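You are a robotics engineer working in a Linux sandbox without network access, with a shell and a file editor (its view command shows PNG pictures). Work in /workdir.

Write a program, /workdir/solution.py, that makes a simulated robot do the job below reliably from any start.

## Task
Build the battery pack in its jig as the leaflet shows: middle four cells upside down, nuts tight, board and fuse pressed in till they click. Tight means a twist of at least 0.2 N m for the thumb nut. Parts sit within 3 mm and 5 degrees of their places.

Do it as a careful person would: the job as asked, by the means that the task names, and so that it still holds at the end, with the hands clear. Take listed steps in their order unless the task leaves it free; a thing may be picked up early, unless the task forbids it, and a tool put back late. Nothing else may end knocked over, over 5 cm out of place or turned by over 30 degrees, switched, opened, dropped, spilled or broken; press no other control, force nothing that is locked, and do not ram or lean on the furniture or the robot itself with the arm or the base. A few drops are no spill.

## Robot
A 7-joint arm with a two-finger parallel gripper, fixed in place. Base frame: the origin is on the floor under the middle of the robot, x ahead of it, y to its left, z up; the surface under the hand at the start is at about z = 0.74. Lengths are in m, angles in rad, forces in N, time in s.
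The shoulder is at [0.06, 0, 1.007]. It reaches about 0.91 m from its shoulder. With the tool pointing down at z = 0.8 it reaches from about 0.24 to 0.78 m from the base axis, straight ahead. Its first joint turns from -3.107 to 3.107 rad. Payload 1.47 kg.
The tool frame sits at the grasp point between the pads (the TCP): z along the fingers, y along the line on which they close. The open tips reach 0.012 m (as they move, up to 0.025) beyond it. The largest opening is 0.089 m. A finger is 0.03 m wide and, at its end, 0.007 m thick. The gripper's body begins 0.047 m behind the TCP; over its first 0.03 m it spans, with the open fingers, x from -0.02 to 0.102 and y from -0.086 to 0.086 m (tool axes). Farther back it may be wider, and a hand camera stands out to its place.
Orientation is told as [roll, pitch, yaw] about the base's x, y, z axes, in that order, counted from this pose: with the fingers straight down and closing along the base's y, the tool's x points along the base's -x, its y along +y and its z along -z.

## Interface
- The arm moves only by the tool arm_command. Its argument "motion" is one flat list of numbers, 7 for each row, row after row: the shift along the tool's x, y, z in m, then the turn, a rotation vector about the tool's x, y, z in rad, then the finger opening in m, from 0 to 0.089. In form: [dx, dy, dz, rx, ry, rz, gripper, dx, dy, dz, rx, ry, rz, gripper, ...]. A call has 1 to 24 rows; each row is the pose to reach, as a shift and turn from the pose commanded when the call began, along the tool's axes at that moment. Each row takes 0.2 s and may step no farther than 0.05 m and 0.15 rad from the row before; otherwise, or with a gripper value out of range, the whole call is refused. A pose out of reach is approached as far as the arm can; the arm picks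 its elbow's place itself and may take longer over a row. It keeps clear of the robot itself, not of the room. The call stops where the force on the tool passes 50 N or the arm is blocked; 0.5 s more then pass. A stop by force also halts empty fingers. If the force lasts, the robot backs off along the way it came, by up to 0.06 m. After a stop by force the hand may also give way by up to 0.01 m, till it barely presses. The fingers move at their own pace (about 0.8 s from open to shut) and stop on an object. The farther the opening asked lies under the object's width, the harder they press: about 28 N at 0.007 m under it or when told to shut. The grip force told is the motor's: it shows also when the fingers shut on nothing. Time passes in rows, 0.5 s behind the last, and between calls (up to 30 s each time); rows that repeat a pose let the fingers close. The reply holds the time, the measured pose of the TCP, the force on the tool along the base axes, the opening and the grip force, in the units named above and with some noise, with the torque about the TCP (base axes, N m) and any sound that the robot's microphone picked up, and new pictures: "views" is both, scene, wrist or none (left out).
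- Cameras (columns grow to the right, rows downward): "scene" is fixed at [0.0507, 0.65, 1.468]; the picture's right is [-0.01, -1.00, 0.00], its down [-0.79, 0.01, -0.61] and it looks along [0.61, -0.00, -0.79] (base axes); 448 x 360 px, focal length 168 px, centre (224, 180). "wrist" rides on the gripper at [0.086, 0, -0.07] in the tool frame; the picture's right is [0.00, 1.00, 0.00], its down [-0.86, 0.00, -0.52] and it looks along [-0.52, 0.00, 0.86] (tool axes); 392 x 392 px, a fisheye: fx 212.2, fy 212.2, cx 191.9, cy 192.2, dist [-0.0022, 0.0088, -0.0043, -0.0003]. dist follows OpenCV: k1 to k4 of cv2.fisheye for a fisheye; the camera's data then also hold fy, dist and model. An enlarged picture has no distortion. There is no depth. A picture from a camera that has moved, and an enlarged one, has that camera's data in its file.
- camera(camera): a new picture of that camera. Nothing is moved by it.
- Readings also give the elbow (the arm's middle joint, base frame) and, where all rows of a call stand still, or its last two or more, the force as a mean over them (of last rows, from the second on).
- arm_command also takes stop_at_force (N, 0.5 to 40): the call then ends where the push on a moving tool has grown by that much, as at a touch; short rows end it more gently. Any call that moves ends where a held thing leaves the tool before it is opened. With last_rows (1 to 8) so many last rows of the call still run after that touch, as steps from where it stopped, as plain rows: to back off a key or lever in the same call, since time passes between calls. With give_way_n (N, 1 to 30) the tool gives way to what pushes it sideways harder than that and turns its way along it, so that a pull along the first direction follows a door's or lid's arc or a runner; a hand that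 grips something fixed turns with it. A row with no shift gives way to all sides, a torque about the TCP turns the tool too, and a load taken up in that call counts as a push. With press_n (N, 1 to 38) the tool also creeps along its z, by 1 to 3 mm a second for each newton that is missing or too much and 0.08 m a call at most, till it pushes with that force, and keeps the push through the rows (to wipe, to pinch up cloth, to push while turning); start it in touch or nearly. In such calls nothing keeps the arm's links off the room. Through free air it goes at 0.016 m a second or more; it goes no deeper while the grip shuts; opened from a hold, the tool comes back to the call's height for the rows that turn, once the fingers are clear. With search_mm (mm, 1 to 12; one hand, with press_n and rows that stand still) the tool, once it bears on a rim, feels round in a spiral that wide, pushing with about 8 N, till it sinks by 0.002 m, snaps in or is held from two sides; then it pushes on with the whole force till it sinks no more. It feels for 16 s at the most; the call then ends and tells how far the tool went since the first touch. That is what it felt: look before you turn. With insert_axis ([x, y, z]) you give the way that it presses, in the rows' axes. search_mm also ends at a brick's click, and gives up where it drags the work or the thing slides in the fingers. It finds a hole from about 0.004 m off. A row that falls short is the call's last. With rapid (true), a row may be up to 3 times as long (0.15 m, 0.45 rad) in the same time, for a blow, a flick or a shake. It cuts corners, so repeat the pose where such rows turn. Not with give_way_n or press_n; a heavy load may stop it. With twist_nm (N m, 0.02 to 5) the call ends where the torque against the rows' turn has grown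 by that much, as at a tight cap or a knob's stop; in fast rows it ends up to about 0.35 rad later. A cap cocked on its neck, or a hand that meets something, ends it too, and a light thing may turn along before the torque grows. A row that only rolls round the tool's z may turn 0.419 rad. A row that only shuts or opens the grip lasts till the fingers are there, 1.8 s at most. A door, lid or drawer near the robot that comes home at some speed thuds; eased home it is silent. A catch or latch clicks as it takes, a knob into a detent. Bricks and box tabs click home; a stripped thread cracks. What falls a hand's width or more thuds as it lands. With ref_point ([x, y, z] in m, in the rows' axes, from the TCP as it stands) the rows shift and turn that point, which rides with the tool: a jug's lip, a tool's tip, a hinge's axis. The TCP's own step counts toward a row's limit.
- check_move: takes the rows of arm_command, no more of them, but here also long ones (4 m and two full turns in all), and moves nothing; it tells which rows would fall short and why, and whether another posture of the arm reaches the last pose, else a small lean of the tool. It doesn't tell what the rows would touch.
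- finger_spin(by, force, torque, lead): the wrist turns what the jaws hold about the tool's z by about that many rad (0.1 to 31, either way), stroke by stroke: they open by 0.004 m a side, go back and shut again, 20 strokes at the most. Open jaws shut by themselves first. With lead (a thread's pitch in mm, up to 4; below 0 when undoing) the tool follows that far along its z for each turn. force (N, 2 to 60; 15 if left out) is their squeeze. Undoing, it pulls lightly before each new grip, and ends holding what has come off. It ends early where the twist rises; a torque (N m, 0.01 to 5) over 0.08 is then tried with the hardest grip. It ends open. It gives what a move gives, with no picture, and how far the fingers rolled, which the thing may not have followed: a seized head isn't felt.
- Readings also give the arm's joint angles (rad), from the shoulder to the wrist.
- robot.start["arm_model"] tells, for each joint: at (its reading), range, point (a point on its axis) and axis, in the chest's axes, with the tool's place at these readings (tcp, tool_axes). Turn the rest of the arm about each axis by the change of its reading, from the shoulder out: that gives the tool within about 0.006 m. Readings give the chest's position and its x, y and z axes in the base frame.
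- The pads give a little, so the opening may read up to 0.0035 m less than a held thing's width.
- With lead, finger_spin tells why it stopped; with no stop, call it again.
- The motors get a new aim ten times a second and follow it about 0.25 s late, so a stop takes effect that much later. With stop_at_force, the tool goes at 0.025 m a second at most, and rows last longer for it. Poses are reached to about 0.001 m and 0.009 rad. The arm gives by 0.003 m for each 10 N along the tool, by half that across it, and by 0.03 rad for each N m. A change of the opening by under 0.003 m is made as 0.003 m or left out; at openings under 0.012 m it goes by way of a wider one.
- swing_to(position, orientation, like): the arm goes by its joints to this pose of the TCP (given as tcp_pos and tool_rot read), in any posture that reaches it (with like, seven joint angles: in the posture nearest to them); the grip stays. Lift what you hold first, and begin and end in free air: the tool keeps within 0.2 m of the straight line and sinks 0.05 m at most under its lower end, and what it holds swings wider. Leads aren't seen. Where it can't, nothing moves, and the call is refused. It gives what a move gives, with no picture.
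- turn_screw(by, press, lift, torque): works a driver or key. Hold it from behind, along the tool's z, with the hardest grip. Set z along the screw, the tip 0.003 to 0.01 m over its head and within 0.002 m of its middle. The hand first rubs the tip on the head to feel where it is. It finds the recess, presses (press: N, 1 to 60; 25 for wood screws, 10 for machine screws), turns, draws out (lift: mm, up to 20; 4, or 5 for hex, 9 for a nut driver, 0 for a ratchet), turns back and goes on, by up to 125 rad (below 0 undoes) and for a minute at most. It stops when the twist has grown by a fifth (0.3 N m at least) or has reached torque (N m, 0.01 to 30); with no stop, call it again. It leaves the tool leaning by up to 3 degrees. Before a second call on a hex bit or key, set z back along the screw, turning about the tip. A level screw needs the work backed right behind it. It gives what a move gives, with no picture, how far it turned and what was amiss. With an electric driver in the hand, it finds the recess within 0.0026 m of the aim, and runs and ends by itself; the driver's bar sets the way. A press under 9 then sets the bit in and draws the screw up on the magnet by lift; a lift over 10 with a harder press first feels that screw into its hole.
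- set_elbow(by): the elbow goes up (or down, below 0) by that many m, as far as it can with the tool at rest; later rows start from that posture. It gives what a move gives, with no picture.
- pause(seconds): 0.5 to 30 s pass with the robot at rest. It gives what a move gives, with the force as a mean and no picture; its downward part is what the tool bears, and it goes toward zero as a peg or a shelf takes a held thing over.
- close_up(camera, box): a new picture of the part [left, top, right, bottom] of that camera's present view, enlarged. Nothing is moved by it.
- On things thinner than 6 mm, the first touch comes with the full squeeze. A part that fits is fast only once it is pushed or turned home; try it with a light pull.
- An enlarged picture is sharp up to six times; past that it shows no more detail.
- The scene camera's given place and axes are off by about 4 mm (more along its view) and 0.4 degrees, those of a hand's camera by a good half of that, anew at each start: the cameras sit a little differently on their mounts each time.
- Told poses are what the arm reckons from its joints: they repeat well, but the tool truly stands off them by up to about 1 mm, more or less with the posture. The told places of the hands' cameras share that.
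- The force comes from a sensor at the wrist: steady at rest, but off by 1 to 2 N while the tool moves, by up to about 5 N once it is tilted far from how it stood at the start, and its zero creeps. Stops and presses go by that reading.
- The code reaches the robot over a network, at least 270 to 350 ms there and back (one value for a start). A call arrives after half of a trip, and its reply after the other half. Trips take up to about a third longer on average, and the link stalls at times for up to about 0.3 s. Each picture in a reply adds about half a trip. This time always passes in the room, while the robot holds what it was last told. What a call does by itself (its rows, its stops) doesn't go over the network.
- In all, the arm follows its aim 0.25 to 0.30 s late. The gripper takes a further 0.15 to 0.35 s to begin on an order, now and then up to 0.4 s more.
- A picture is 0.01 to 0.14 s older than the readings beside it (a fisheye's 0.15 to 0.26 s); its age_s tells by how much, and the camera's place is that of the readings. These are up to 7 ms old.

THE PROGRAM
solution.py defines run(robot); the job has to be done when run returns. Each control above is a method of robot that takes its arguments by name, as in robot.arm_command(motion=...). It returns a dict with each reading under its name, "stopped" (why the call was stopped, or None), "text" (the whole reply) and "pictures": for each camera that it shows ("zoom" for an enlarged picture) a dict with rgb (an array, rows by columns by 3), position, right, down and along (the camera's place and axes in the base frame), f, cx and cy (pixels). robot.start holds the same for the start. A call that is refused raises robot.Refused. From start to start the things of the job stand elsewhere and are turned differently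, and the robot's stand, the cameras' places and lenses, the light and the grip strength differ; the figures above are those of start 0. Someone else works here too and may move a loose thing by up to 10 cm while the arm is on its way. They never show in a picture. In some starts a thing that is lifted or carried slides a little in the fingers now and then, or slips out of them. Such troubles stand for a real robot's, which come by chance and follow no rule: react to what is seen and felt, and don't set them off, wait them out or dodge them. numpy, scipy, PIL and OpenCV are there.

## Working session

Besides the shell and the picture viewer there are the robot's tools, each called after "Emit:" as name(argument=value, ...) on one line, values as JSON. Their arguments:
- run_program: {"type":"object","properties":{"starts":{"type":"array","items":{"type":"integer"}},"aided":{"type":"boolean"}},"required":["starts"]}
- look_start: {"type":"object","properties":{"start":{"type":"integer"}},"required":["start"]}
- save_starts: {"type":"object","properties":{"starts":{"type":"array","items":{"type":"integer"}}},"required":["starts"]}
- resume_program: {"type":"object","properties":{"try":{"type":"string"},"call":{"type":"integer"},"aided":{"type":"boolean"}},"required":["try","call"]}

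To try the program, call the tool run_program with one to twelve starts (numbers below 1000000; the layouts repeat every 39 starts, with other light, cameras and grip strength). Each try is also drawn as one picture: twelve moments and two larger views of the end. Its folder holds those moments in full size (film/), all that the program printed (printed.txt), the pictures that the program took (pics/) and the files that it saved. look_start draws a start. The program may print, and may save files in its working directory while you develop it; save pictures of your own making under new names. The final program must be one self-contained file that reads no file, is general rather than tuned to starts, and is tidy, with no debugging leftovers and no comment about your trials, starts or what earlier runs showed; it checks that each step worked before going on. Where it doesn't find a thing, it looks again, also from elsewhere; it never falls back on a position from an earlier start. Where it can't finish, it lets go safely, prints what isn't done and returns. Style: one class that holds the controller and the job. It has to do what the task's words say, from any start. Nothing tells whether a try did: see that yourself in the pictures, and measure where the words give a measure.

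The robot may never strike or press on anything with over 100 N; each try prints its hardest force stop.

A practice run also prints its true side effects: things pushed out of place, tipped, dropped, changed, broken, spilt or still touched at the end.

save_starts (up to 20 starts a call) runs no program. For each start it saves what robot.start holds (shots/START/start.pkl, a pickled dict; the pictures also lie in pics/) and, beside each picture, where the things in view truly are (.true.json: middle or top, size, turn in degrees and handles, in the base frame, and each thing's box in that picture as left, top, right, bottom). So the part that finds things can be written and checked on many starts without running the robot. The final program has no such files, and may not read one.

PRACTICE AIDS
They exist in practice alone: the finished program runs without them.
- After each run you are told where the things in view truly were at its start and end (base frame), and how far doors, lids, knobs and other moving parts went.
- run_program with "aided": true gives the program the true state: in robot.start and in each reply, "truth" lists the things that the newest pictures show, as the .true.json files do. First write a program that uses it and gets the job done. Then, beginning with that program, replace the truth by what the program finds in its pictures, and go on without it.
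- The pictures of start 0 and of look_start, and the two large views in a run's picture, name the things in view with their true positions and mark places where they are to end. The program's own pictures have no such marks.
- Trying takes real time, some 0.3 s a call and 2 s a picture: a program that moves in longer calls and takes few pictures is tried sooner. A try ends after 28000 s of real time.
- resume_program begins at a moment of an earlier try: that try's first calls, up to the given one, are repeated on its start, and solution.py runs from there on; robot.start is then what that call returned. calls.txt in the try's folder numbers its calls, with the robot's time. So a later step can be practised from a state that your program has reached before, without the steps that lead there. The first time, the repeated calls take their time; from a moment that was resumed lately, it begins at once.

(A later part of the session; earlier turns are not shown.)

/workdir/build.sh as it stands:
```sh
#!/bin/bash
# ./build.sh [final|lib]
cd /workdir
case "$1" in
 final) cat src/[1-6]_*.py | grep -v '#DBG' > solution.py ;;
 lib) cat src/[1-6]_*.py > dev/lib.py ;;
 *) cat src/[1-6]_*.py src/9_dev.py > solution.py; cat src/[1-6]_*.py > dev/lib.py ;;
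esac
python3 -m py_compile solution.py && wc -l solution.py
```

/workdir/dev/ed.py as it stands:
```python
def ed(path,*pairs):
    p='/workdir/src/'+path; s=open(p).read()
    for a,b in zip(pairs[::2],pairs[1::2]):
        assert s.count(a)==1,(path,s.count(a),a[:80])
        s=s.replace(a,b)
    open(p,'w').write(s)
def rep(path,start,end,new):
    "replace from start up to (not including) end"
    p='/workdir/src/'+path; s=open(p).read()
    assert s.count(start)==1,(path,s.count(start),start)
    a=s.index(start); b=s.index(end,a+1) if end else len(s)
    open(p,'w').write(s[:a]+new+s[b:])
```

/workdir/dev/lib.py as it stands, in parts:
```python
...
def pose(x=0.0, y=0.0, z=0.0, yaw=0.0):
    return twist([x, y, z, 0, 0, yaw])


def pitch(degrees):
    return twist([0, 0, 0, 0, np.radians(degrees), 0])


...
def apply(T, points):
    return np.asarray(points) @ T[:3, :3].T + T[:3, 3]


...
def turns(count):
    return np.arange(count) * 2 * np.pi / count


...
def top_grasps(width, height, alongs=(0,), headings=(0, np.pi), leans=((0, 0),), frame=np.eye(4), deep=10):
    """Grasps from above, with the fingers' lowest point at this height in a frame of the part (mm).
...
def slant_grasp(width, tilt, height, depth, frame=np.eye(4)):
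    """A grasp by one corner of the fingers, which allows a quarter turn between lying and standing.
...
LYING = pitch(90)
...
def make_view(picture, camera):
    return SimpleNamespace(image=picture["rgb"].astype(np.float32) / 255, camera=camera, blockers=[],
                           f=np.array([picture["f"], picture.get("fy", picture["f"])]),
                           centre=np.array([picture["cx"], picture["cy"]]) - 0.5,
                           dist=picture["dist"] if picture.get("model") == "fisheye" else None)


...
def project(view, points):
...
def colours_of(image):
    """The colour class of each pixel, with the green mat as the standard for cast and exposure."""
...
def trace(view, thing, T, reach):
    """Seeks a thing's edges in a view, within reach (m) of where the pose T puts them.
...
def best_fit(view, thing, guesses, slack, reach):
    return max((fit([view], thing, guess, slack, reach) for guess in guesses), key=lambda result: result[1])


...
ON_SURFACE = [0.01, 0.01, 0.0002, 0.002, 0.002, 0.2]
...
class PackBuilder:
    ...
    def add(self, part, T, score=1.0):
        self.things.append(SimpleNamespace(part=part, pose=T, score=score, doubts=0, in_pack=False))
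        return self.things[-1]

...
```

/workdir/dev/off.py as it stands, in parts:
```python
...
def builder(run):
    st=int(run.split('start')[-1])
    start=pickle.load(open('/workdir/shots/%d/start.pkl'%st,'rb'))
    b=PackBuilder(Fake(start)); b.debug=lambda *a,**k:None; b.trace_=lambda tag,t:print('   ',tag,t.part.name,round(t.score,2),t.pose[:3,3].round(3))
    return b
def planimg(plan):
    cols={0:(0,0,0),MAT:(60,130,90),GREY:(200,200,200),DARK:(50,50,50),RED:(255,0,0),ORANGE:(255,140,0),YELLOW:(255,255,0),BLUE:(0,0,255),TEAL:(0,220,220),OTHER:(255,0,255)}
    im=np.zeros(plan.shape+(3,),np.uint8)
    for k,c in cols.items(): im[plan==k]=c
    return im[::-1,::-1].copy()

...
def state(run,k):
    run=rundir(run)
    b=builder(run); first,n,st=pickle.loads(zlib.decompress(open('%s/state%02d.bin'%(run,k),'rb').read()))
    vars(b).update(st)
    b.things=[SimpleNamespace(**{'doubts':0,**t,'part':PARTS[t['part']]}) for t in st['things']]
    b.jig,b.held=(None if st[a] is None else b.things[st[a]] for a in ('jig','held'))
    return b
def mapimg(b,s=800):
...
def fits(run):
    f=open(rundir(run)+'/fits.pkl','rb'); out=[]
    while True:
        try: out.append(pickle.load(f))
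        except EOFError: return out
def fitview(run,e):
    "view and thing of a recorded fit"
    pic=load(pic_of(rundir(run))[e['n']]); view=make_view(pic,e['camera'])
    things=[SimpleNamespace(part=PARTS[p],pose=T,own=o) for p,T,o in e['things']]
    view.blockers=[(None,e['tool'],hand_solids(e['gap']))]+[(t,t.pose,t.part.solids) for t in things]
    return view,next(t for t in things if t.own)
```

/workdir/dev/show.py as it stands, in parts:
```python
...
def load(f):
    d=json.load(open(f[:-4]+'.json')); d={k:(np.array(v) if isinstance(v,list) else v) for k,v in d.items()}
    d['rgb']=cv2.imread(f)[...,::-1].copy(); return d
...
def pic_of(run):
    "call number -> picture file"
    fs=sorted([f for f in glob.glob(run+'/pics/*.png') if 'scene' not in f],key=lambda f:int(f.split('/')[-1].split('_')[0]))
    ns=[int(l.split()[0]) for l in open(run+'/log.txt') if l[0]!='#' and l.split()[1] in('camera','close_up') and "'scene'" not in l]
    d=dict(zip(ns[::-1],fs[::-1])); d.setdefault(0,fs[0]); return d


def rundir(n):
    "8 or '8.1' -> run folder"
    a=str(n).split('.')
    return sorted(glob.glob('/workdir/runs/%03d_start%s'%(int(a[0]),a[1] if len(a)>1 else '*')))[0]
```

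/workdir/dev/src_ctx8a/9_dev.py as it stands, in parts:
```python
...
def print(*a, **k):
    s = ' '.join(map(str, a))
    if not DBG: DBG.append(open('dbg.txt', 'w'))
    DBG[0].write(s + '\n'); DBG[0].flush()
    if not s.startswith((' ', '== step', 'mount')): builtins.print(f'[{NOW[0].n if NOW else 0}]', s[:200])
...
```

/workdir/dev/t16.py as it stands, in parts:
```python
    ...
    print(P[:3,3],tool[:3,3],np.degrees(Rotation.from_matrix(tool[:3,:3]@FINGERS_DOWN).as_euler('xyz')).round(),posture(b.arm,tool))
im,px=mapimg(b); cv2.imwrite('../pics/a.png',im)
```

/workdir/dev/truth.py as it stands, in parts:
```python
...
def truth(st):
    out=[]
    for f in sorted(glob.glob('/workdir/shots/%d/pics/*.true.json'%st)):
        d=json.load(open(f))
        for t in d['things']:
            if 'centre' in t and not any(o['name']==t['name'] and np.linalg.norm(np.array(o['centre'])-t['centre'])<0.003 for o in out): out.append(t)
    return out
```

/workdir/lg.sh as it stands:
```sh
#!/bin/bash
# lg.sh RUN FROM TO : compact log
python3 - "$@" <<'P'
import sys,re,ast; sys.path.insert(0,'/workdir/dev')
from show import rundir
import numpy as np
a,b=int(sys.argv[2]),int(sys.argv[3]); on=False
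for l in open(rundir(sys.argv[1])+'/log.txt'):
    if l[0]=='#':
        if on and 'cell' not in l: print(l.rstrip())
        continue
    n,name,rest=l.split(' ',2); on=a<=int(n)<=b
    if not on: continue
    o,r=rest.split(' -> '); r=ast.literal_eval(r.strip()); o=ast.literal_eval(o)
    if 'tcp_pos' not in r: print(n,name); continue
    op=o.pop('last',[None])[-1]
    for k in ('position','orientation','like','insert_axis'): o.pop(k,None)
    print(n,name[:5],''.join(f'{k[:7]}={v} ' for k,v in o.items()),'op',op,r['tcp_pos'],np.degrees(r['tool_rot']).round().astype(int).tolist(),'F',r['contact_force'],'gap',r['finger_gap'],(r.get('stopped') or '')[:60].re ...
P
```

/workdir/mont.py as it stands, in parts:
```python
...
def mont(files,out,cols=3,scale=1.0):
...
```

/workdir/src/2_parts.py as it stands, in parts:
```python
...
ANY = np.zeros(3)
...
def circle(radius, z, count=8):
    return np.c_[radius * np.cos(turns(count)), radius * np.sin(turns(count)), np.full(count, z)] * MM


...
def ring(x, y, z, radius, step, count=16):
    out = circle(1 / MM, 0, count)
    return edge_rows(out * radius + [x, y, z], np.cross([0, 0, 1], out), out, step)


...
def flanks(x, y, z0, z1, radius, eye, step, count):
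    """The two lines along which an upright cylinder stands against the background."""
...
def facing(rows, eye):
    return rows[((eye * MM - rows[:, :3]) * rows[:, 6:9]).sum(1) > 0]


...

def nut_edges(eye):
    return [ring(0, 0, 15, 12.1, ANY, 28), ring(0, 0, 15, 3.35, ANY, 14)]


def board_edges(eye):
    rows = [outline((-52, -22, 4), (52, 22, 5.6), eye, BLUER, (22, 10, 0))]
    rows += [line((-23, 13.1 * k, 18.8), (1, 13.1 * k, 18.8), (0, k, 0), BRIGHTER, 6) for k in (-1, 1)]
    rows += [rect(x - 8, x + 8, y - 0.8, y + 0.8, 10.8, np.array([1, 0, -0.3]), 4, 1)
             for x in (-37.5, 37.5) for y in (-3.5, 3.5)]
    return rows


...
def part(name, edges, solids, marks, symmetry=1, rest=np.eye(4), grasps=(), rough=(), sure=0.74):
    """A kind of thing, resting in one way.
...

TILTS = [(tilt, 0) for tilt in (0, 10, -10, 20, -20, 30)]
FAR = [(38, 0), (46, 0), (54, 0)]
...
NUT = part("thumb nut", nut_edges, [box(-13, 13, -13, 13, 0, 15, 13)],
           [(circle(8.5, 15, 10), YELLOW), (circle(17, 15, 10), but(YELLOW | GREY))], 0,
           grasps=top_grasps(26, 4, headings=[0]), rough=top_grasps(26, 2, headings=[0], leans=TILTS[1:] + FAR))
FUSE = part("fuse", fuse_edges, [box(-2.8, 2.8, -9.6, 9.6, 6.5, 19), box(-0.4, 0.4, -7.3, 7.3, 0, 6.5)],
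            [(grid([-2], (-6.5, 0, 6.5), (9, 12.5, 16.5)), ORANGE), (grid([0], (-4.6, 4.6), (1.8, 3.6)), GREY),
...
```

```bash
cd /workdir; cat dev/truth.py | head -40; python3 - <<'E'
import pickle
f=open('/workdir/runs/028_start41/truth.pkl','rb')
n,t=pickle.load(f); print(n,type(t)); 
t=t['things'] if isinstance(t,dict) else t
for x in t[:40]: print(x)
E
```

```text
import json,glob,numpy as np
def truth(st):
    out=[]
    for f in sorted(glob.glob('/workdir/shots/%d/pics/*.true.json'%st)):
        d=json.load(open(f))
        for t in d['things']:
            if 'centre' in t and not any(o['name']==t['name'] and np.linalg.norm(np.array(o['centre'])-t['centre'])<0.003 for o in out): out.append(t)
    return out
2 <class 'list'>
{'name': 'round cell', 'centre': [0.099, 0.587, 0.779], 'size': [0.021, 0.021, 0.07], 'yaw': -116.0, 'tilt': 0, 'foot_top_z': [0.744, 0.814]}
{'name': 'round cell', 'centre': [0.128, 0.557, 0.779], 'size': [0.021, 0.021, 0.07], 'yaw': -69.0, 'tilt': 0, 'foot_top_z': [0.744, 0.814]}
{'name': 'round cell', 'centre': [0.157, 0.526, 0.779], 'size': [0.021, 0.021, 0.07], 'yaw': -22.0, 'tilt': 0, 'foot_top_z': [0.744, 0.814]}
{'name': 'round cell', 'centre': [0.186, 0.496, 0.779], 'size': [0.021, 0.021, 0.07], 'yaw': -115.0, 'tilt': 0, 'foot_top_z': [0.744, 0.814]}
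{'name': 'round cell', 'centre': [0.13, 0.616, 0.779], 'size': [0.021, 0.021, 0.07], 'yaw': -68.0, 'tilt': 0, 'foot_top_z': [0.744, 0.814]}
{'name': 'round cell', 'centre': [0.159, 0.586, 0.779], 'size': [0.021, 0.021, 0.07], 'yaw': -21.0, 'tilt': 0, 'foot_top_z': [0.744, 0.814]}
{'name': 'round cell', 'centre': [0.188, 0.555, 0.779], 'size': [0.021, 0.021, 0.07], 'yaw': -114.0, 'tilt': 0, 'foot_top_z': [0.744, 0.814]}
{'name': 'round cell', 'centre': [0.217, 0.525, 0.779], 'size': [0.021, 0.021, 0.07], 'yaw': -67.0, 'tilt': 0, 'foot_top_z': [0.744, 0.814]}
{'name': 'round cell', 'centre': [0.219, 0.734, 0.775], 'size': [0.021, 0.021, 0.07], 'yaw': -152.0, 'tilt': 0, 'foot_top_z': [0.74, 0.81]}
{'name': 'round cell', 'centre': [0.189, 0.615, 0.779], 'size': [0.021, 0.021, 0.07], 'yaw': -113.0, 'tilt': 0, 'foot_top_z': [0.744, 0.814]}
{'name': 'round cell', 'centre': [0.218, 0.584, 0.779], 'size': [0.021, 0.021, 0.07], 'yaw': -66.0, 'tilt': 0, 'foot_top_z': [0.744, 0.814]}
{'name': 'round cell', 'centre': [0.247, 0.554, 0.779], 'size': [0.021, 0.021, 0.07], 'yaw': -19.0, 'tilt': 0, 'foot_top_z': [0.744, 0.814]}
{'name': 'upper cell holder', 'centre': [0.482, 0.062, 0.747], 'size': [0.224, 0.056, 0.014], 'yaw': -30.0, 'tilt': 0, 'foot_top_z': [0.74, 0.754]}
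{'name': 'long copper strip', 'centre': [0.256, 0.298, 0.75], 'size': [0.096, 0.048, 0.02], 'yaw': 121.0, 'tilt': 0, 'foot_top_z': [0.74, 0.76]}
{'name': 'short copper strip', 'centre': [0.395, 0.484, 0.75], 'size': [0.046, 0.048, 0.02], 'yaw': 51.0, 'tilt': 0, 'foot_top_z': [0.74, 0.76]}
{'name': 'clamp lid', 'centre': [0.53, 0.177, 0.76], 'size': [0.224, 0.056, 0.005], 'yaw': -45.0, 'tilt': 0, 'foot_top_z': [0.758, 0.763]}
```

```bash
cd /workdir/dev; cat > t19.py <<'E'
import pickle,glob,numpy as np,sys
from truth import truth
def truths(d):
    f=open(d+'/truth.pkl','rb'); out=[]
    while True:
        try: out.append(pickle.load(f))
        except EOFError: return out
for d in sorted(glob.glob('../runs/02[78]_*')):
    st=int(d.split('start')[-1]); base=truth(st%39); T=truths(d)
    log=open(d+'/dbg.txt').read().splitlines()
    steps=[(int(l.split('call')[1].split()[0]),l.split('call')[0][8:]) for l in log if l.startswith('== step')]
    seen=[]; msgs=[]
    for n,ts in T:
        for t in ts:
            if 'centre' not in t or t['centre'][2]>0.78 or t.get('foot_top_z',[1])[0]>0.76: continue
            c=np.array(t['centre'])
            if any(o['name']==t['name'] and np.linalg.norm(c-o['centre'])<0.004 for o in seen): continue
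            seen.append(t)
            same=[o for o in base if o['name']==t['name']]
            if not same:
                if n<26: msgs.append(f"  first {n} {t['name']} {c}")
                continue
            o=min(same,key=lambda o:np.linalg.norm(c-o['centre'])); dd=np.linalg.norm(c-o['centre'])
            if dd>0.006 and not (t['name']=='round cell' and t['tilt']>80):
                msgs.append(f"  {n} ({[s for k,s in steps if k<=n][-1]}) {t['name']} moved {dd:.3f} turn {t['yaw']-o['yaw']} tilt {t['tilt']} foot {t['foot_top_z'][0]}")
    print(d.split('/')[-1]); print('\n'.join(m for m in msgs if 'first ' not in m[:8]))
E
python3 t19.py | grep -v '^$' | cut -c1-130 | head -150
```

```text
027_start1
  375 (14 long strip ) long copper strip moved 0.097 turn 0.0 tilt 0 foot 0.74
027_start11
  350 (14 long strip ) long copper strip moved 0.051 turn -1.0 tilt 0 foot 0.74
027_start13
027_start14
027_start16
  389 (14 long strip ) long copper strip moved 0.332 turn 10.0 tilt 0 foot 0.74
027_start17
027_start18
027_start19
027_start4
027_start5
027_start6
  413 (14 long strip ) long copper strip moved 0.517 turn -10.0 tilt 0 foot 0.74
027_start8
028_start39
  392 (14 long strip ) long copper strip moved 0.324 turn -14.0 tilt 0 foot 0.74
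028_start40
  380 (15 short strip ) short copper strip moved 0.059 turn -1.0 tilt 0 foot 0.74
  383 (15 short strip ) short copper strip moved 0.067 turn -1.0 tilt 0 foot 0.74
028_start41
028_start42
028_start45
  407 (14 long strip ) long copper strip moved 0.283 turn -10.0 tilt 0 foot 0.74
028_start46
  396 (15 short strip ) short copper strip moved 0.247 turn 15.0 tilt 0 foot 0.74
028_start47
028_start48
028_start49
  418 (15 short strip ) short copper strip moved 0.305 turn -10.0 tilt 0 foot 0.74
028_start51
  381 (15 short strip ) short copper strip moved 0.056 turn 0.0 tilt 0 foot 0.74
  404 (15 short strip ) short copper strip moved 0.227 turn 6.0 tilt 0 foot 0.74
  433 (16 lid ) clamp lid moved 0.011 turn -4.0 tilt 0 foot 0.758
028_start52
028_start54
  2 (0 finding the jig and the parts ) round cell moved 0.084 turn -94.0 tilt 0 foot 0.744
  2 (0 finding the jig and the parts ) round cell moved 0.042 turn -47.0 tilt 0 foot 0.744
  2 (0 finding the jig and the parts ) round cell moved 0.093 turn -46.0 tilt 0 foot 0.744
  2 (0 finding the jig and the parts ) round cell moved 0.059 turn 1.0 tilt 0 foot 0.744
  2 (0 finding the jig and the parts ) round cell moved 0.042 turn -47.0 tilt 0 foot 0.744
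  2 (0 finding the jig and the parts ) round cell moved 0.042 turn -47.0 tilt 0 foot 0.744
  426 (15 short strip ) short copper strip moved 0.059 turn 0.0 tilt 0 foot 0.74
  429 (15 short strip ) short copper strip moved 0.063 turn 0.0 tilt 0 foot 0.74
```

```bash
cd /workdir/dev; sed -i "s|st=int(run.split('start')\[-1\])|st=int(run.split('start')[-1])%39|" off.py; cat > t20.py <<'E'
from off import *
import os
runs=[os.path.basename(d) for d in sorted(glob.glob('../runs/02[78]_*'))]
ims=[]; seen=set()
for r in runs:
    st=int(r.split('start')[-1])
    if st%39 in seen: continue
    seen.add(st%39)
    b=state(f'{int(r[:3])}.{st}',1)
    im,px=mapimg(b); cv2.putText(im,str(st%39),(20,80),0,2.5,(255,255,255),3)
    ims.append(im[30:830,20:820,::-1])
mont(ims,'../pics/a.png',5,0.45)
print(seen)
E
python3 t20.py
```

```text
{0, 1, 2, 3, 4, 5, 6, 7, 8, 9, 10, 11, 12, 13, 14, 15, 16, 17, 18, 19}
```

View /workdir/pics/a.png

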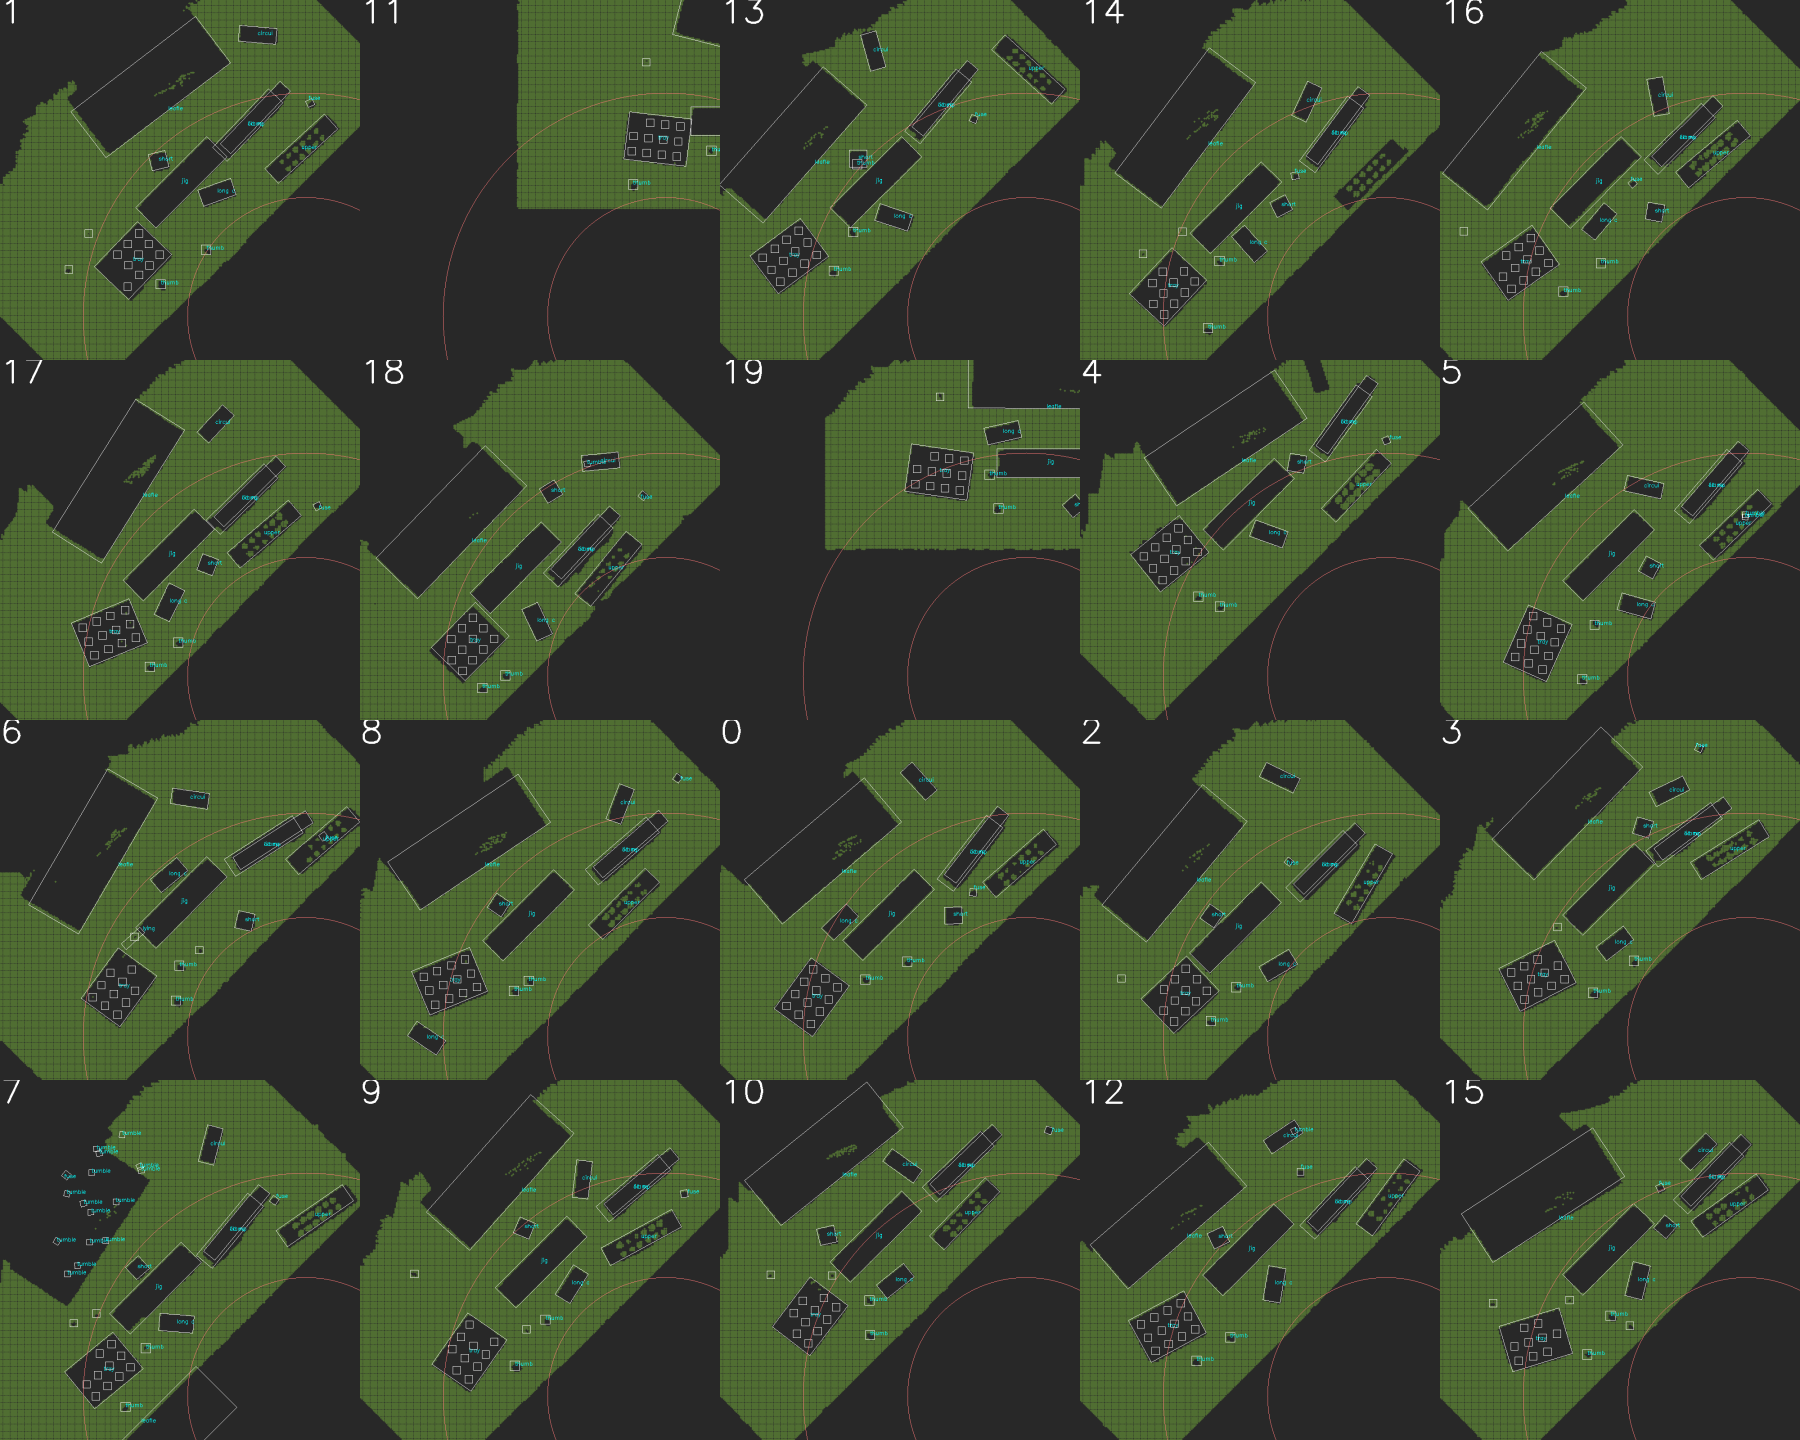

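```bash
cd /workdir; ./lg.sh 28.46 0 40 | grep -v "tumbled" | cut -c1-150 | head -70; grep -n "leaflet" runs/028_start46/log.txt | head; cd dev; python3 - <<'E'
from off import *
run=rundir('28.46'); P=pic_of(run)
ks=sorted(P)[:8]
mont([load(P[k])['rgb'] for k in ks],'../pics/a.png',4,1.0,ks)
E
```

```text
1 camera
# new leaflet 0.83 [0.053 0.393 0.74 ] 135
2 camera
# new leaflet 0.86 [0.045 0.401 0.74 ] 135
3 camera
# new leaflet 0.83 [0.047 0.399 0.74 ] 135
4 camera
# new leaflet 0.83 [0.045 0.401 0.74 ] 135
5 camera
# new leaflet 0.83 [0.047 0.399 0.74 ] 135
6 camera
# new leaflet 0.83 [0.046 0.399 0.74 ] 135
7 swing  op None [0.4936, 0.0741, 1.0497] [0, 26, -171] F [0.0, 0.2, 0.1] gap 0.0888  
8 camera
# new clamp lid 1.00 [0.518 0.208 0.758] -39
# new circuit board 1.00 [0.757 0.262 0.74 ] -15
# new short copper strip 1.00 [0.414 0.465 0.74 ] 43
# new fuse 1.00 [0.611 0.079 0.742] 143
9 arm_c rows=1  op 0.089 [0.4936, 0.0747, 1.0498] [0, 26, -170] F [0.0, 0.1, 0.0] gap 0.0888  
10 camera
# new leaflet 0.83 [0.047 0.399 0.74 ] 135
11 swing  op None [0.3964, 0.2841, 1.0498] [0, 26, -140] F [0.0, 0.5, 0.3] gap 0.0888  
12 camera
# new leaflet 1.00 [0.484 0.549 0.74 ] -33
# new jig 1.00 [0.361 0.415 0.748] -45
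# new long copper strip 1.00 [0.264 0.356 0.74 ] 86
13 swing  op None [0.3526, 0.3727, 0.9204] [0, 0, 79] F [0.3, -0.2, -0.1] gap 0.0888  
14 close_up
15 swing  op None [0.3962, 0.3893, 0.921] [0, 0, 142] F [0.3, 0.1, -0.3] gap 0.0888  
16 close_up
17 swing  op None [0.3408, 0.3881, 0.924] [0, 30, -126] F [-0.3, -0.2, 0.0] gap 0.0888  
18 close_up
19 swing  op None [0.4037, 0.4745, 0.9087] [0, -12, -126] F [-0.1, -0.2, 0.0] gap 0.0888  
20 close_up
21 swing  op None [0.325, 0.4395, 0.9208] [0, 0, -34] F [0.2, -0.3, 0.1] gap 0.0888  
22 close_up
23 swing  op None [0.3231, 0.3945, 0.9206] [0, 0, 29] F [0.0, -0.2, 0.1] gap 0.0888  
24 close_up
25 swing  op None [0.5639, 0.1288, 1.0209] [0, 20, -166] F [0.0, 0.2, 0.1] gap 0.0888  
26 camera
# new clamp lid 1.00 [0.519 0.211 0.758] -40
# new circuit board 1.00 [0.757 0.265 0.74 ] -14
# new short copper strip 1.00 [0.416 0.468 0.74 ] 42
# new fuse 1.00 [0.611 0.083 0.742] 146
27 swing  op None [0.4899, 0.2919, 1.02] [0, 20, -146] F [-0.1, 0.0, 0.1] gap 0.0888  
28 camera
# new leaflet 1.00 [0.482 0.552 0.74 ] -33
# new thumb nut 1.00 [0.195 0.444 0.74 ] -0
# new fuse 1.00 [0.666 0.672 0.742] -39
29 swing  op None [0.3635, 0.4222, 1.02] [0, 20, -126] F [0.2, 0.2, 0.0] gap 0.0888  
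30 camera
# new leaflet 1.00 [0.482 0.551 0.74 ] -33
# new long copper strip 0.96 [0.262 0.36  0.74 ] 86
# new thumb nut 1.00 [0.029 0.501 0.74 ] -0
31 swing  op None [0.1998, 0.5005, 1.02] [0, 20, -106] F [0.0, -0.3, 0.2] gap 0.0888  
32 camera
33 swing  op None [0.0197, 0.5183, 1.0204] [0, 20, -85] F [0.1, 0.1, 0.1] gap 0.0888  
34 camera
35 swing  op None [0.2873, 0.5829, 0.8869] [0, 0, -90] F [0.4, -0.2, 0.1] gap 0.0888  
36 arm_c rows=1  op 0.089 [0.2885, 0.5819, 0.8841] [0, 0, -90] F [0.0, -0.1, 0.4] gap 0.0888  
37 camera
38 close_up
39 arm_c rows=5  op 0.034 [0.2868, 0.5828, 0.8543] [0, 0, -93] F [0.1, 0.1, 0.2] gap 0.0336  
40 arm_c stop_at=6 rows=11  op 0.034 [0.2869, 0.5828, 0.8233] [0, 0, -93] F [0.3, 0.0, 0.2] gap 0.0336  
1:# new leaflet 1.00 [-0.013  0.459  0.74 ] 135
2:# new leaflet 0.83 [0.047 0.399 0.74 ] 135
10:# new leaflet 0.83 [0.053 0.393 0.74 ] 135
13:# new leaflet 0.86 [0.045 0.401 0.74 ] 135
16:# new leaflet 0.83 [0.047 0.399 0.74 ] 135
18:# new leaflet 0.83 [0.045 0.401 0.74 ] 135
20:# new leaflet 0.83 [0.047 0.399 0.74 ] 135
22:# new leaflet 0.83 [0.046 0.399 0.74 ] 135
34:# new leaflet 0.83 [0.047 0.399 0.74 ] 135
37:# new leaflet 1.00 [0.484 0.549 0.74 ] -33
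```

View /workdir/pics/a.png

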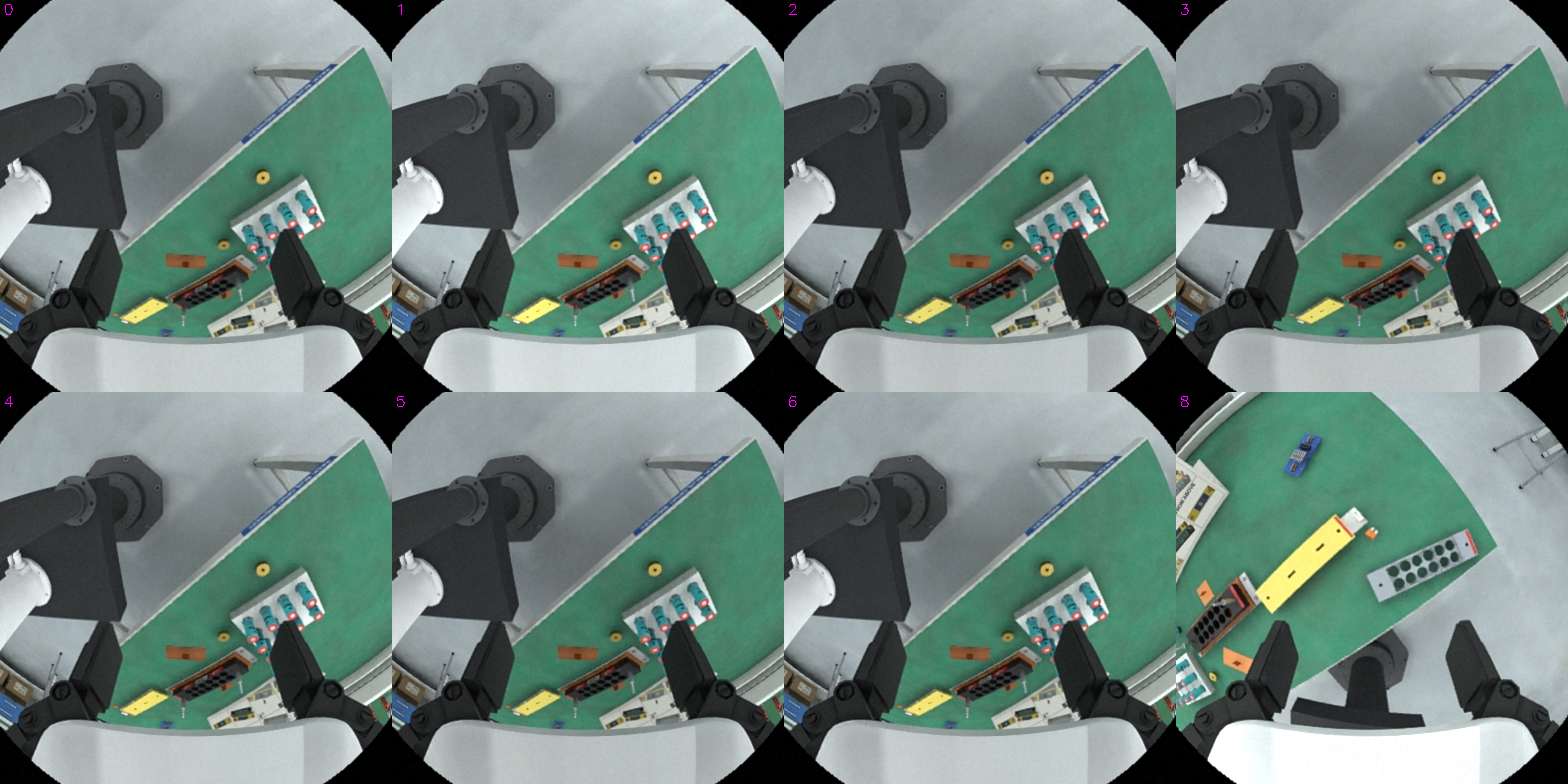

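```bash
cd /workdir; grep -E "measure thumb" runs/028_start42/fits.txt runs/028_start47/fits.txt | cut -c1-200; cd dev; cat > t21.py <<'E'
from off import *
ims=[];L=[]
for r in ('28.42','28.47'):
    es=[e for e in fits(r) if e['part']=='thumb nut' and e['tag']=='measure']
    for e in es[:1]+es[-3:]:
        pic=load(pic_of(rundir(r))[e['n']]); v=make_view(pic,e['camera'])
        ims+=[pic['rgb'],planimg(colours_of(v.image))[::-1,::-1]]; L+=[e['n'],'']
mont(ims,'../pics/a.png',4,0.8,L)
E
python3 t21.py
```

```text
runs/028_start42/fits.txt:  [446] measure thumb nut share 0.95 change [-1.2 -0.9 -0. ] [-0.  -0.   5.4] at [0.2675 0.31   0.7475]
runs/028_start42/fits.txt:  [457] measure thumb nut share 0.98 change [-1.  -1.3 -0. ] [-0. -0. -0.] at [0.179  0.4234 0.7475]
runs/028_start42/fits.txt:  [494] measure thumb nut share 0.45 change [-1.5 -2.2  0. ] [-0.  0.  0.] at [0.2424 0.2823 0.7475]
runs/028_start42/fits.txt:  [500] measure thumb nut share 0.43 change [ 0.8 -0.2  0. ] [-0.   0.   0.1] at [0.2419 0.2816 0.7475]
runs/028_start42/fits.txt:  [518] measure thumb nut share 0.14 change [ 0.9  2.4 -0. ] [-0. -0.  0.] at [0.2432 0.2875 0.7475]
runs/028_start42/fits.txt:  [561] measure thumb nut share 0.43 change [ 0.2 -0.8 -0. ] [-0. -0.  0.] at [0.242  0.2789 0.7475]
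runs/028_start47/fits.txt:  [435] measure thumb nut share 0.90 change [-2.2 -0.6 -0. ] [-0.  -0.  -1.1] at [0.1857 0.4216 0.7475]
runs/028_start47/fits.txt:  [446] measure thumb nut share 0.90 change [-1.8 -0.9 -0. ] [-0.  -0.   5.6] at [0.214  0.3805 0.7475]
runs/028_start47/fits.txt:  [469] measure thumb nut share 0.93 change [-0.7 -0.5 -0. ] [0.  0.  3.3] at [0.1857 0.4216 0.7475]
runs/028_start47/fits.txt:  [482] measure thumb nut share 0.33 change [ 2.5  0.2 -0. ] [ 0. -0.  0.] at [0.4128 0.1926 0.7475]
runs/028_start47/fits.txt:  [488] measure thumb nut share 0.29 change [ 2.7 -0.3 -0. ] [-0. -0. -0.] at [0.413  0.1921 0.7475]
runs/028_start47/fits.txt:  [506] measure thumb nut share 0.31 change [0.5 2.3 0. ] [-0. -0.  0.] at [0.4108 0.1947 0.7475]
runs/028_start47/fits.txt:  [547] measure thumb nut share 0.33 change [ 1.4 -2.9 -0. ] [-0. -0. -0.] at [0.4109 0.1938 0.7475]
```

View /workdir/pics/a.png

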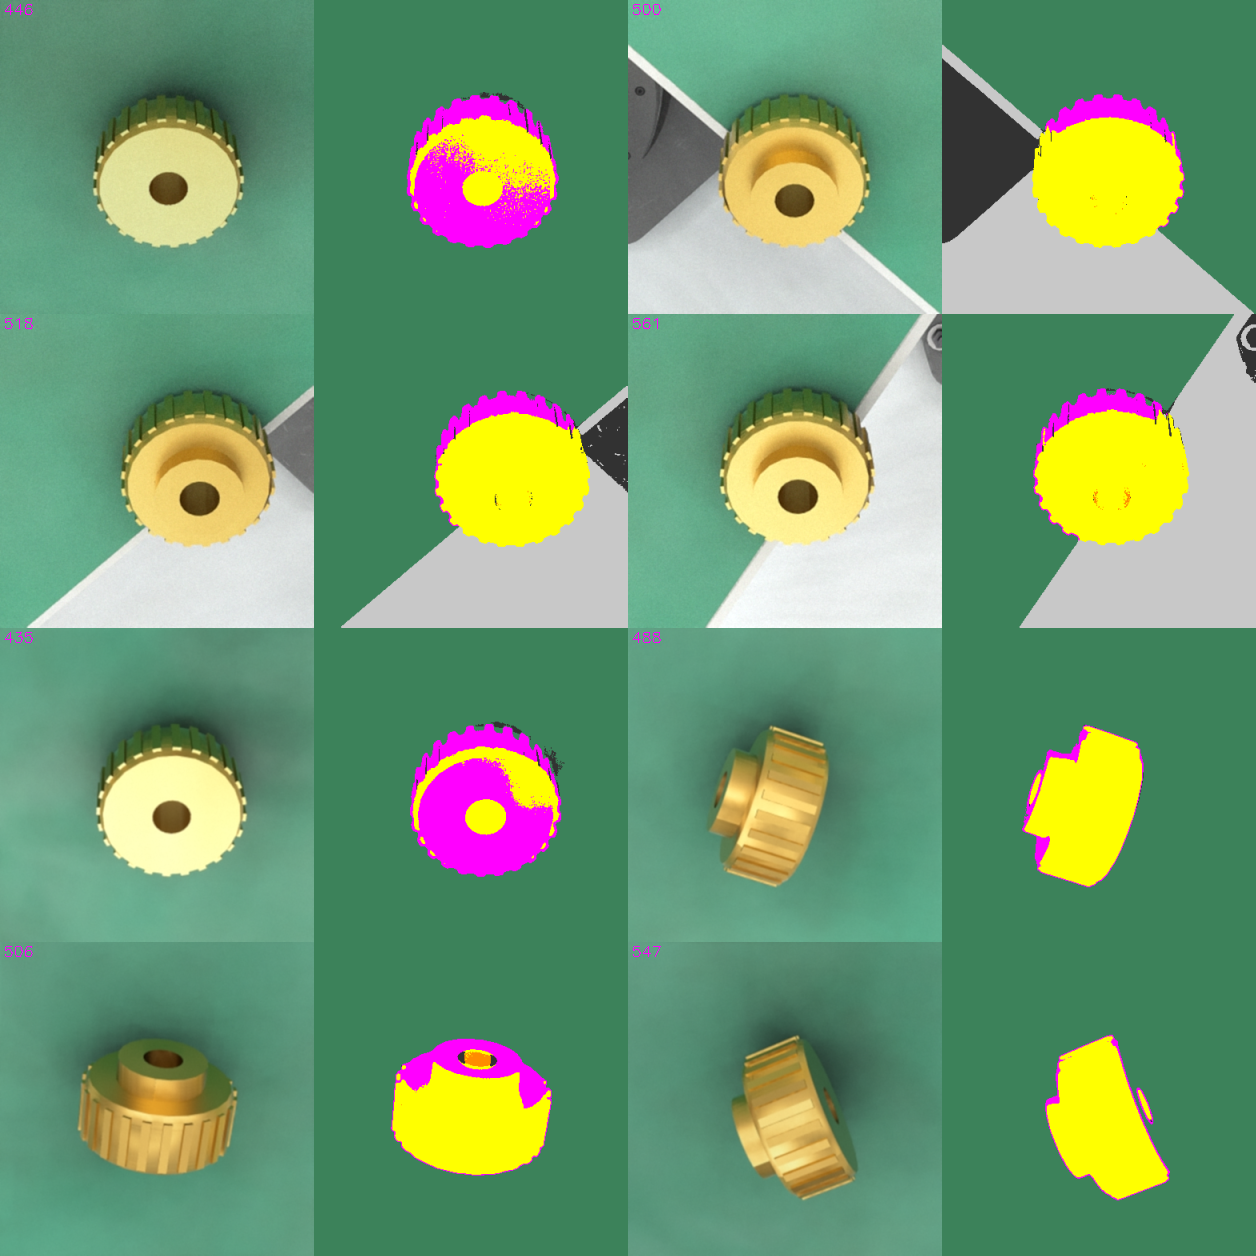

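```bash
cd /workdir; nproc; cp -r src dev/src_ctx9a; cat > dev/e.py <<'E'
from ed import *
rep('2_parts.py','def nut_edges(eye):','def board_edges','''def nut_edges(eye):
    if eye[2] > 0.55 * norm(eye):
        return [ring(0, 0, 15, 12.1, ANY, 28), ring(0, 0, 15, 3.35, ANY, 14)]
    if eye[2] < -0.55 * norm(eye):
        return [ring(0, 0, 5, 12.1, ANY, 24), ring(0, 0, 0, 7, ANY, 16), ring(0, 0, 0, 3.35, ANY, 12)]
    return [flanks(0, 0, 5, 15, 12.9, eye, ANY, 5), facing(ring(0, 0, 0, 7, ANY, 20), eye),
            *[facing(ring(0, 0, z, 12.6, ANY, 28), eye) for z in (5, 15)]]


''')
ed('2_parts.py','''TILTS = [(tilt, 0) for''','''def tipped_nut(rest, grasps):
    """A nut that doesn't stand on its hub. Its grasps serve to turn it over by a quarter."""
    return part(NUT.name, nut_edges, NUT.solids, NUT.marks, 0, rest, grasps,
                top_grasps(26, 2, leans=TILTS + FAR, frame=inv(rest)))


TILTS = [(tilt, 0) for''',
'''FUSE = part("fuse", fuse_edges,''','''RIGHTING = [slant_grasp(26, tilt, 1, -1.5, LYING) for tilt in (62, 66)]
NUT_ON_EDGE = tipped_nut(pose(z=0.013) @ pitch(-90) @ pose(z=-0.01), RIGHTING)
NUT_LEANING = tipped_nut(pose(z=0.0122) @ pitch(-40) @ pose(z=-0.01), RIGHTING)
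NUT_ON_HEAD = tipped_nut(pose(z=0.015, yaw=np.pi) @ pitch(180),
                         [slant_grasp(26, 66, 0, -1, pose(z=0.015, yaw=np.pi) @ pitch(180) @ LYING)])
FUSE = part("fuse", fuse_edges,''')
E
cd dev; python3 e.py; cd ..; ./build.sh lib; cd dev; cat > t22.py <<'E'
from off import *
def hyps(view,thing):
    eye=view.camera[:3,3]; seen=apply(thing.pose,[0,0,0.010]); floor=apply(thing.pose,thing.part.skin)[:,2].min()
    out=[]
    for kind,count in ((NUT,1),(NUT_ON_HEAD,1),(NUT_ON_EDGE,12),(NUT_LEANING,8)):
        z=apply(kind.rest,[0,0,0.01])[2]+floor
        at=seen+(eye-seen)*(z-seen[2])/(eye-seen)[2]
        G=[pose(*at[:2],floor,y)@kind.rest for y in turns(count)]
        r=max((best_fit(view,thing,G,ON_SURFACE,reach) for reach in (0.003,0.007)),key=lambda r:r[1])
        out.append(r)
    return out
if __name__=='__main__':
  ims=[]
  for r in ('28.42','28.47','28.52','27.4','27.13'):
    es=[e for e in fits(r) if e['part']=='thumb nut' and e['tag']=='measure']
    for e in es:
        view,thing=fitview(r,e); t0=time.time()
        out=hyps(view,thing); T=max(out,key=lambda r:r[1])[0]
        print(r,e['n'],[round(s,2) for _,s in out],apply(T,[0,0,.0075]).round(4),T[:3,2].round(2),round(time.time()-t0,1))
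        if T[2,2]<0.9:
            im=(view.image*255).astype(np.uint8).copy(); im=cv2.resize(im,None,fx=2,fy=2)
            loc,_,_=trace(view,thing,T,0.0005)
            for u,v in project(view,apply(T,loc)): cv2.circle(im,(int(2*u+1),int(2*v+1)),2,(255,0,255),-1)
            ims.append(im[150:-150,150:-150])
  mont(ims,'../pics/a.png',4,0.7)
E
python3 t22.py
```

```text
2
2005 solution.py
28.42 446 [np.float64(0.95), np.float64(0.35), np.float64(0.42), np.float64(0.56)] [0.268 0.31  0.748] [-0.  0.  1.] 0.5
28.42 457 [np.float64(0.98), np.float64(0.33), np.float64(0.42), np.float64(0.51)] [0.179 0.423 0.748] [-0.  0.  1.] 0.5
28.42 494 [np.float64(0.45), np.float64(0.5), np.float64(0.46), np.float64(0.45)] [0.242 0.278 0.748] [ 0.  0. -1.] 0.5
28.42 500 [np.float64(0.43), np.float64(0.48), np.float64(0.43), np.float64(0.44)] [0.242 0.278 0.748] [ 0.  0. -1.] 0.5
28.42 518 [np.float64(0.14), np.float64(0.13), np.float64(0.38), np.float64(0.39)] [0.243 0.281 0.75 ] [-0.45 -0.46  0.77] 0.5
28.42 561 [np.float64(0.43), np.float64(0.5), np.float64(0.42), np.float64(0.5)] [0.241 0.279 0.748] [ 0. -0. -1.] 0.6
28.47 435 [np.float64(0.9), np.float64(0.21), np.float64(0.43), np.float64(0.52)] [0.186 0.422 0.748] [-0.  0.  1.] 0.5
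28.47 446 [np.float64(0.9), np.float64(0.27), np.float64(0.43), np.float64(0.55)] [0.214 0.381 0.748] [-0.  0.  1.] 0.6
28.47 469 [np.float64(0.93), np.float64(0.33), np.float64(0.47), np.float64(0.55)] [0.186 0.422 0.748] [ 0. -0.  1.] 0.6
28.47 482 [np.float64(0.33), np.float64(0.37), np.float64(0.54), np.float64(0.38)] [0.409 0.193 0.753] [-0.09  1.    0.  ] 0.6
28.47 488 [np.float64(0.29), np.float64(0.33), np.float64(0.57), np.float64(0.36)] [0.409 0.193 0.753] [-0.09  1.    0.  ] 0.6
28.47 506 [np.float64(0.31), np.float64(0.27), np.float64(0.5), np.float64(0.54)] [0.41  0.196 0.75 ] [ 0.02 -0.64  0.77] 0.6
28.47 547 [np.float64(0.33), np.float64(0.37), np.float64(0.74), np.float64(0.4)] [0.409 0.197 0.753] [ 0.13 -0.99 -0.  ] 0.6
28.52 434 [np.float64(0.9), np.float64(0.37), np.float64(0.48), np.float64(0.51)] [0.18  0.535 0.748] [-0.  0.  1.] 0.6
28.52 456 [np.float64(0.93), np.float64(0.25), np.float64(0.48), np.float64(0.43)] [0.289 0.481 0.748] [0. 0. 1.] 0.7
28.52 472 [np.float64(0.95), np.float64(0.23), np.float64(0.42), np.float64(0.57)] [0.34  0.32  0.748] [0. 0. 1.] 0.6
28.52 482 [np.float64(0.93), np.float64(0.25), np.float64(0.44), np.float64(0.51)] [0.339 0.32  0.748] [0. 0. 1.] 0.6
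27.4 408 [np.float64(0.95), np.float64(0.27), np.float64(0.43), np.float64(0.52)] [0.253 0.461 0.748] [-0.  0.  1.] 0.6
27.4 431 [np.float64(0.86), np.float64(0.33), np.float64(0.43), np.float64(0.52)] [0.28  0.52  0.748] [-0. -0.  1.] 0.6
27.13 427 [np.float64(0.86), np.float64(0.37), np.float64(0.4), np.float64(0.6)] [0.18  0.534 0.748] [-0.  0.  1.] 0.6
27.13 452 [np.float64(0.93), np.float64(0.21), np.float64(0.44), np.float64(0.48)] [0.289 0.481 0.748] [ 0. -0.  1.] 0.6
27.13 468 [np.float64(0.93), np.float64(0.27), np.float64(0.4), np.float64(0.58)] [0.34  0.32  0.748] [0. 0. 1.] 0.7
```

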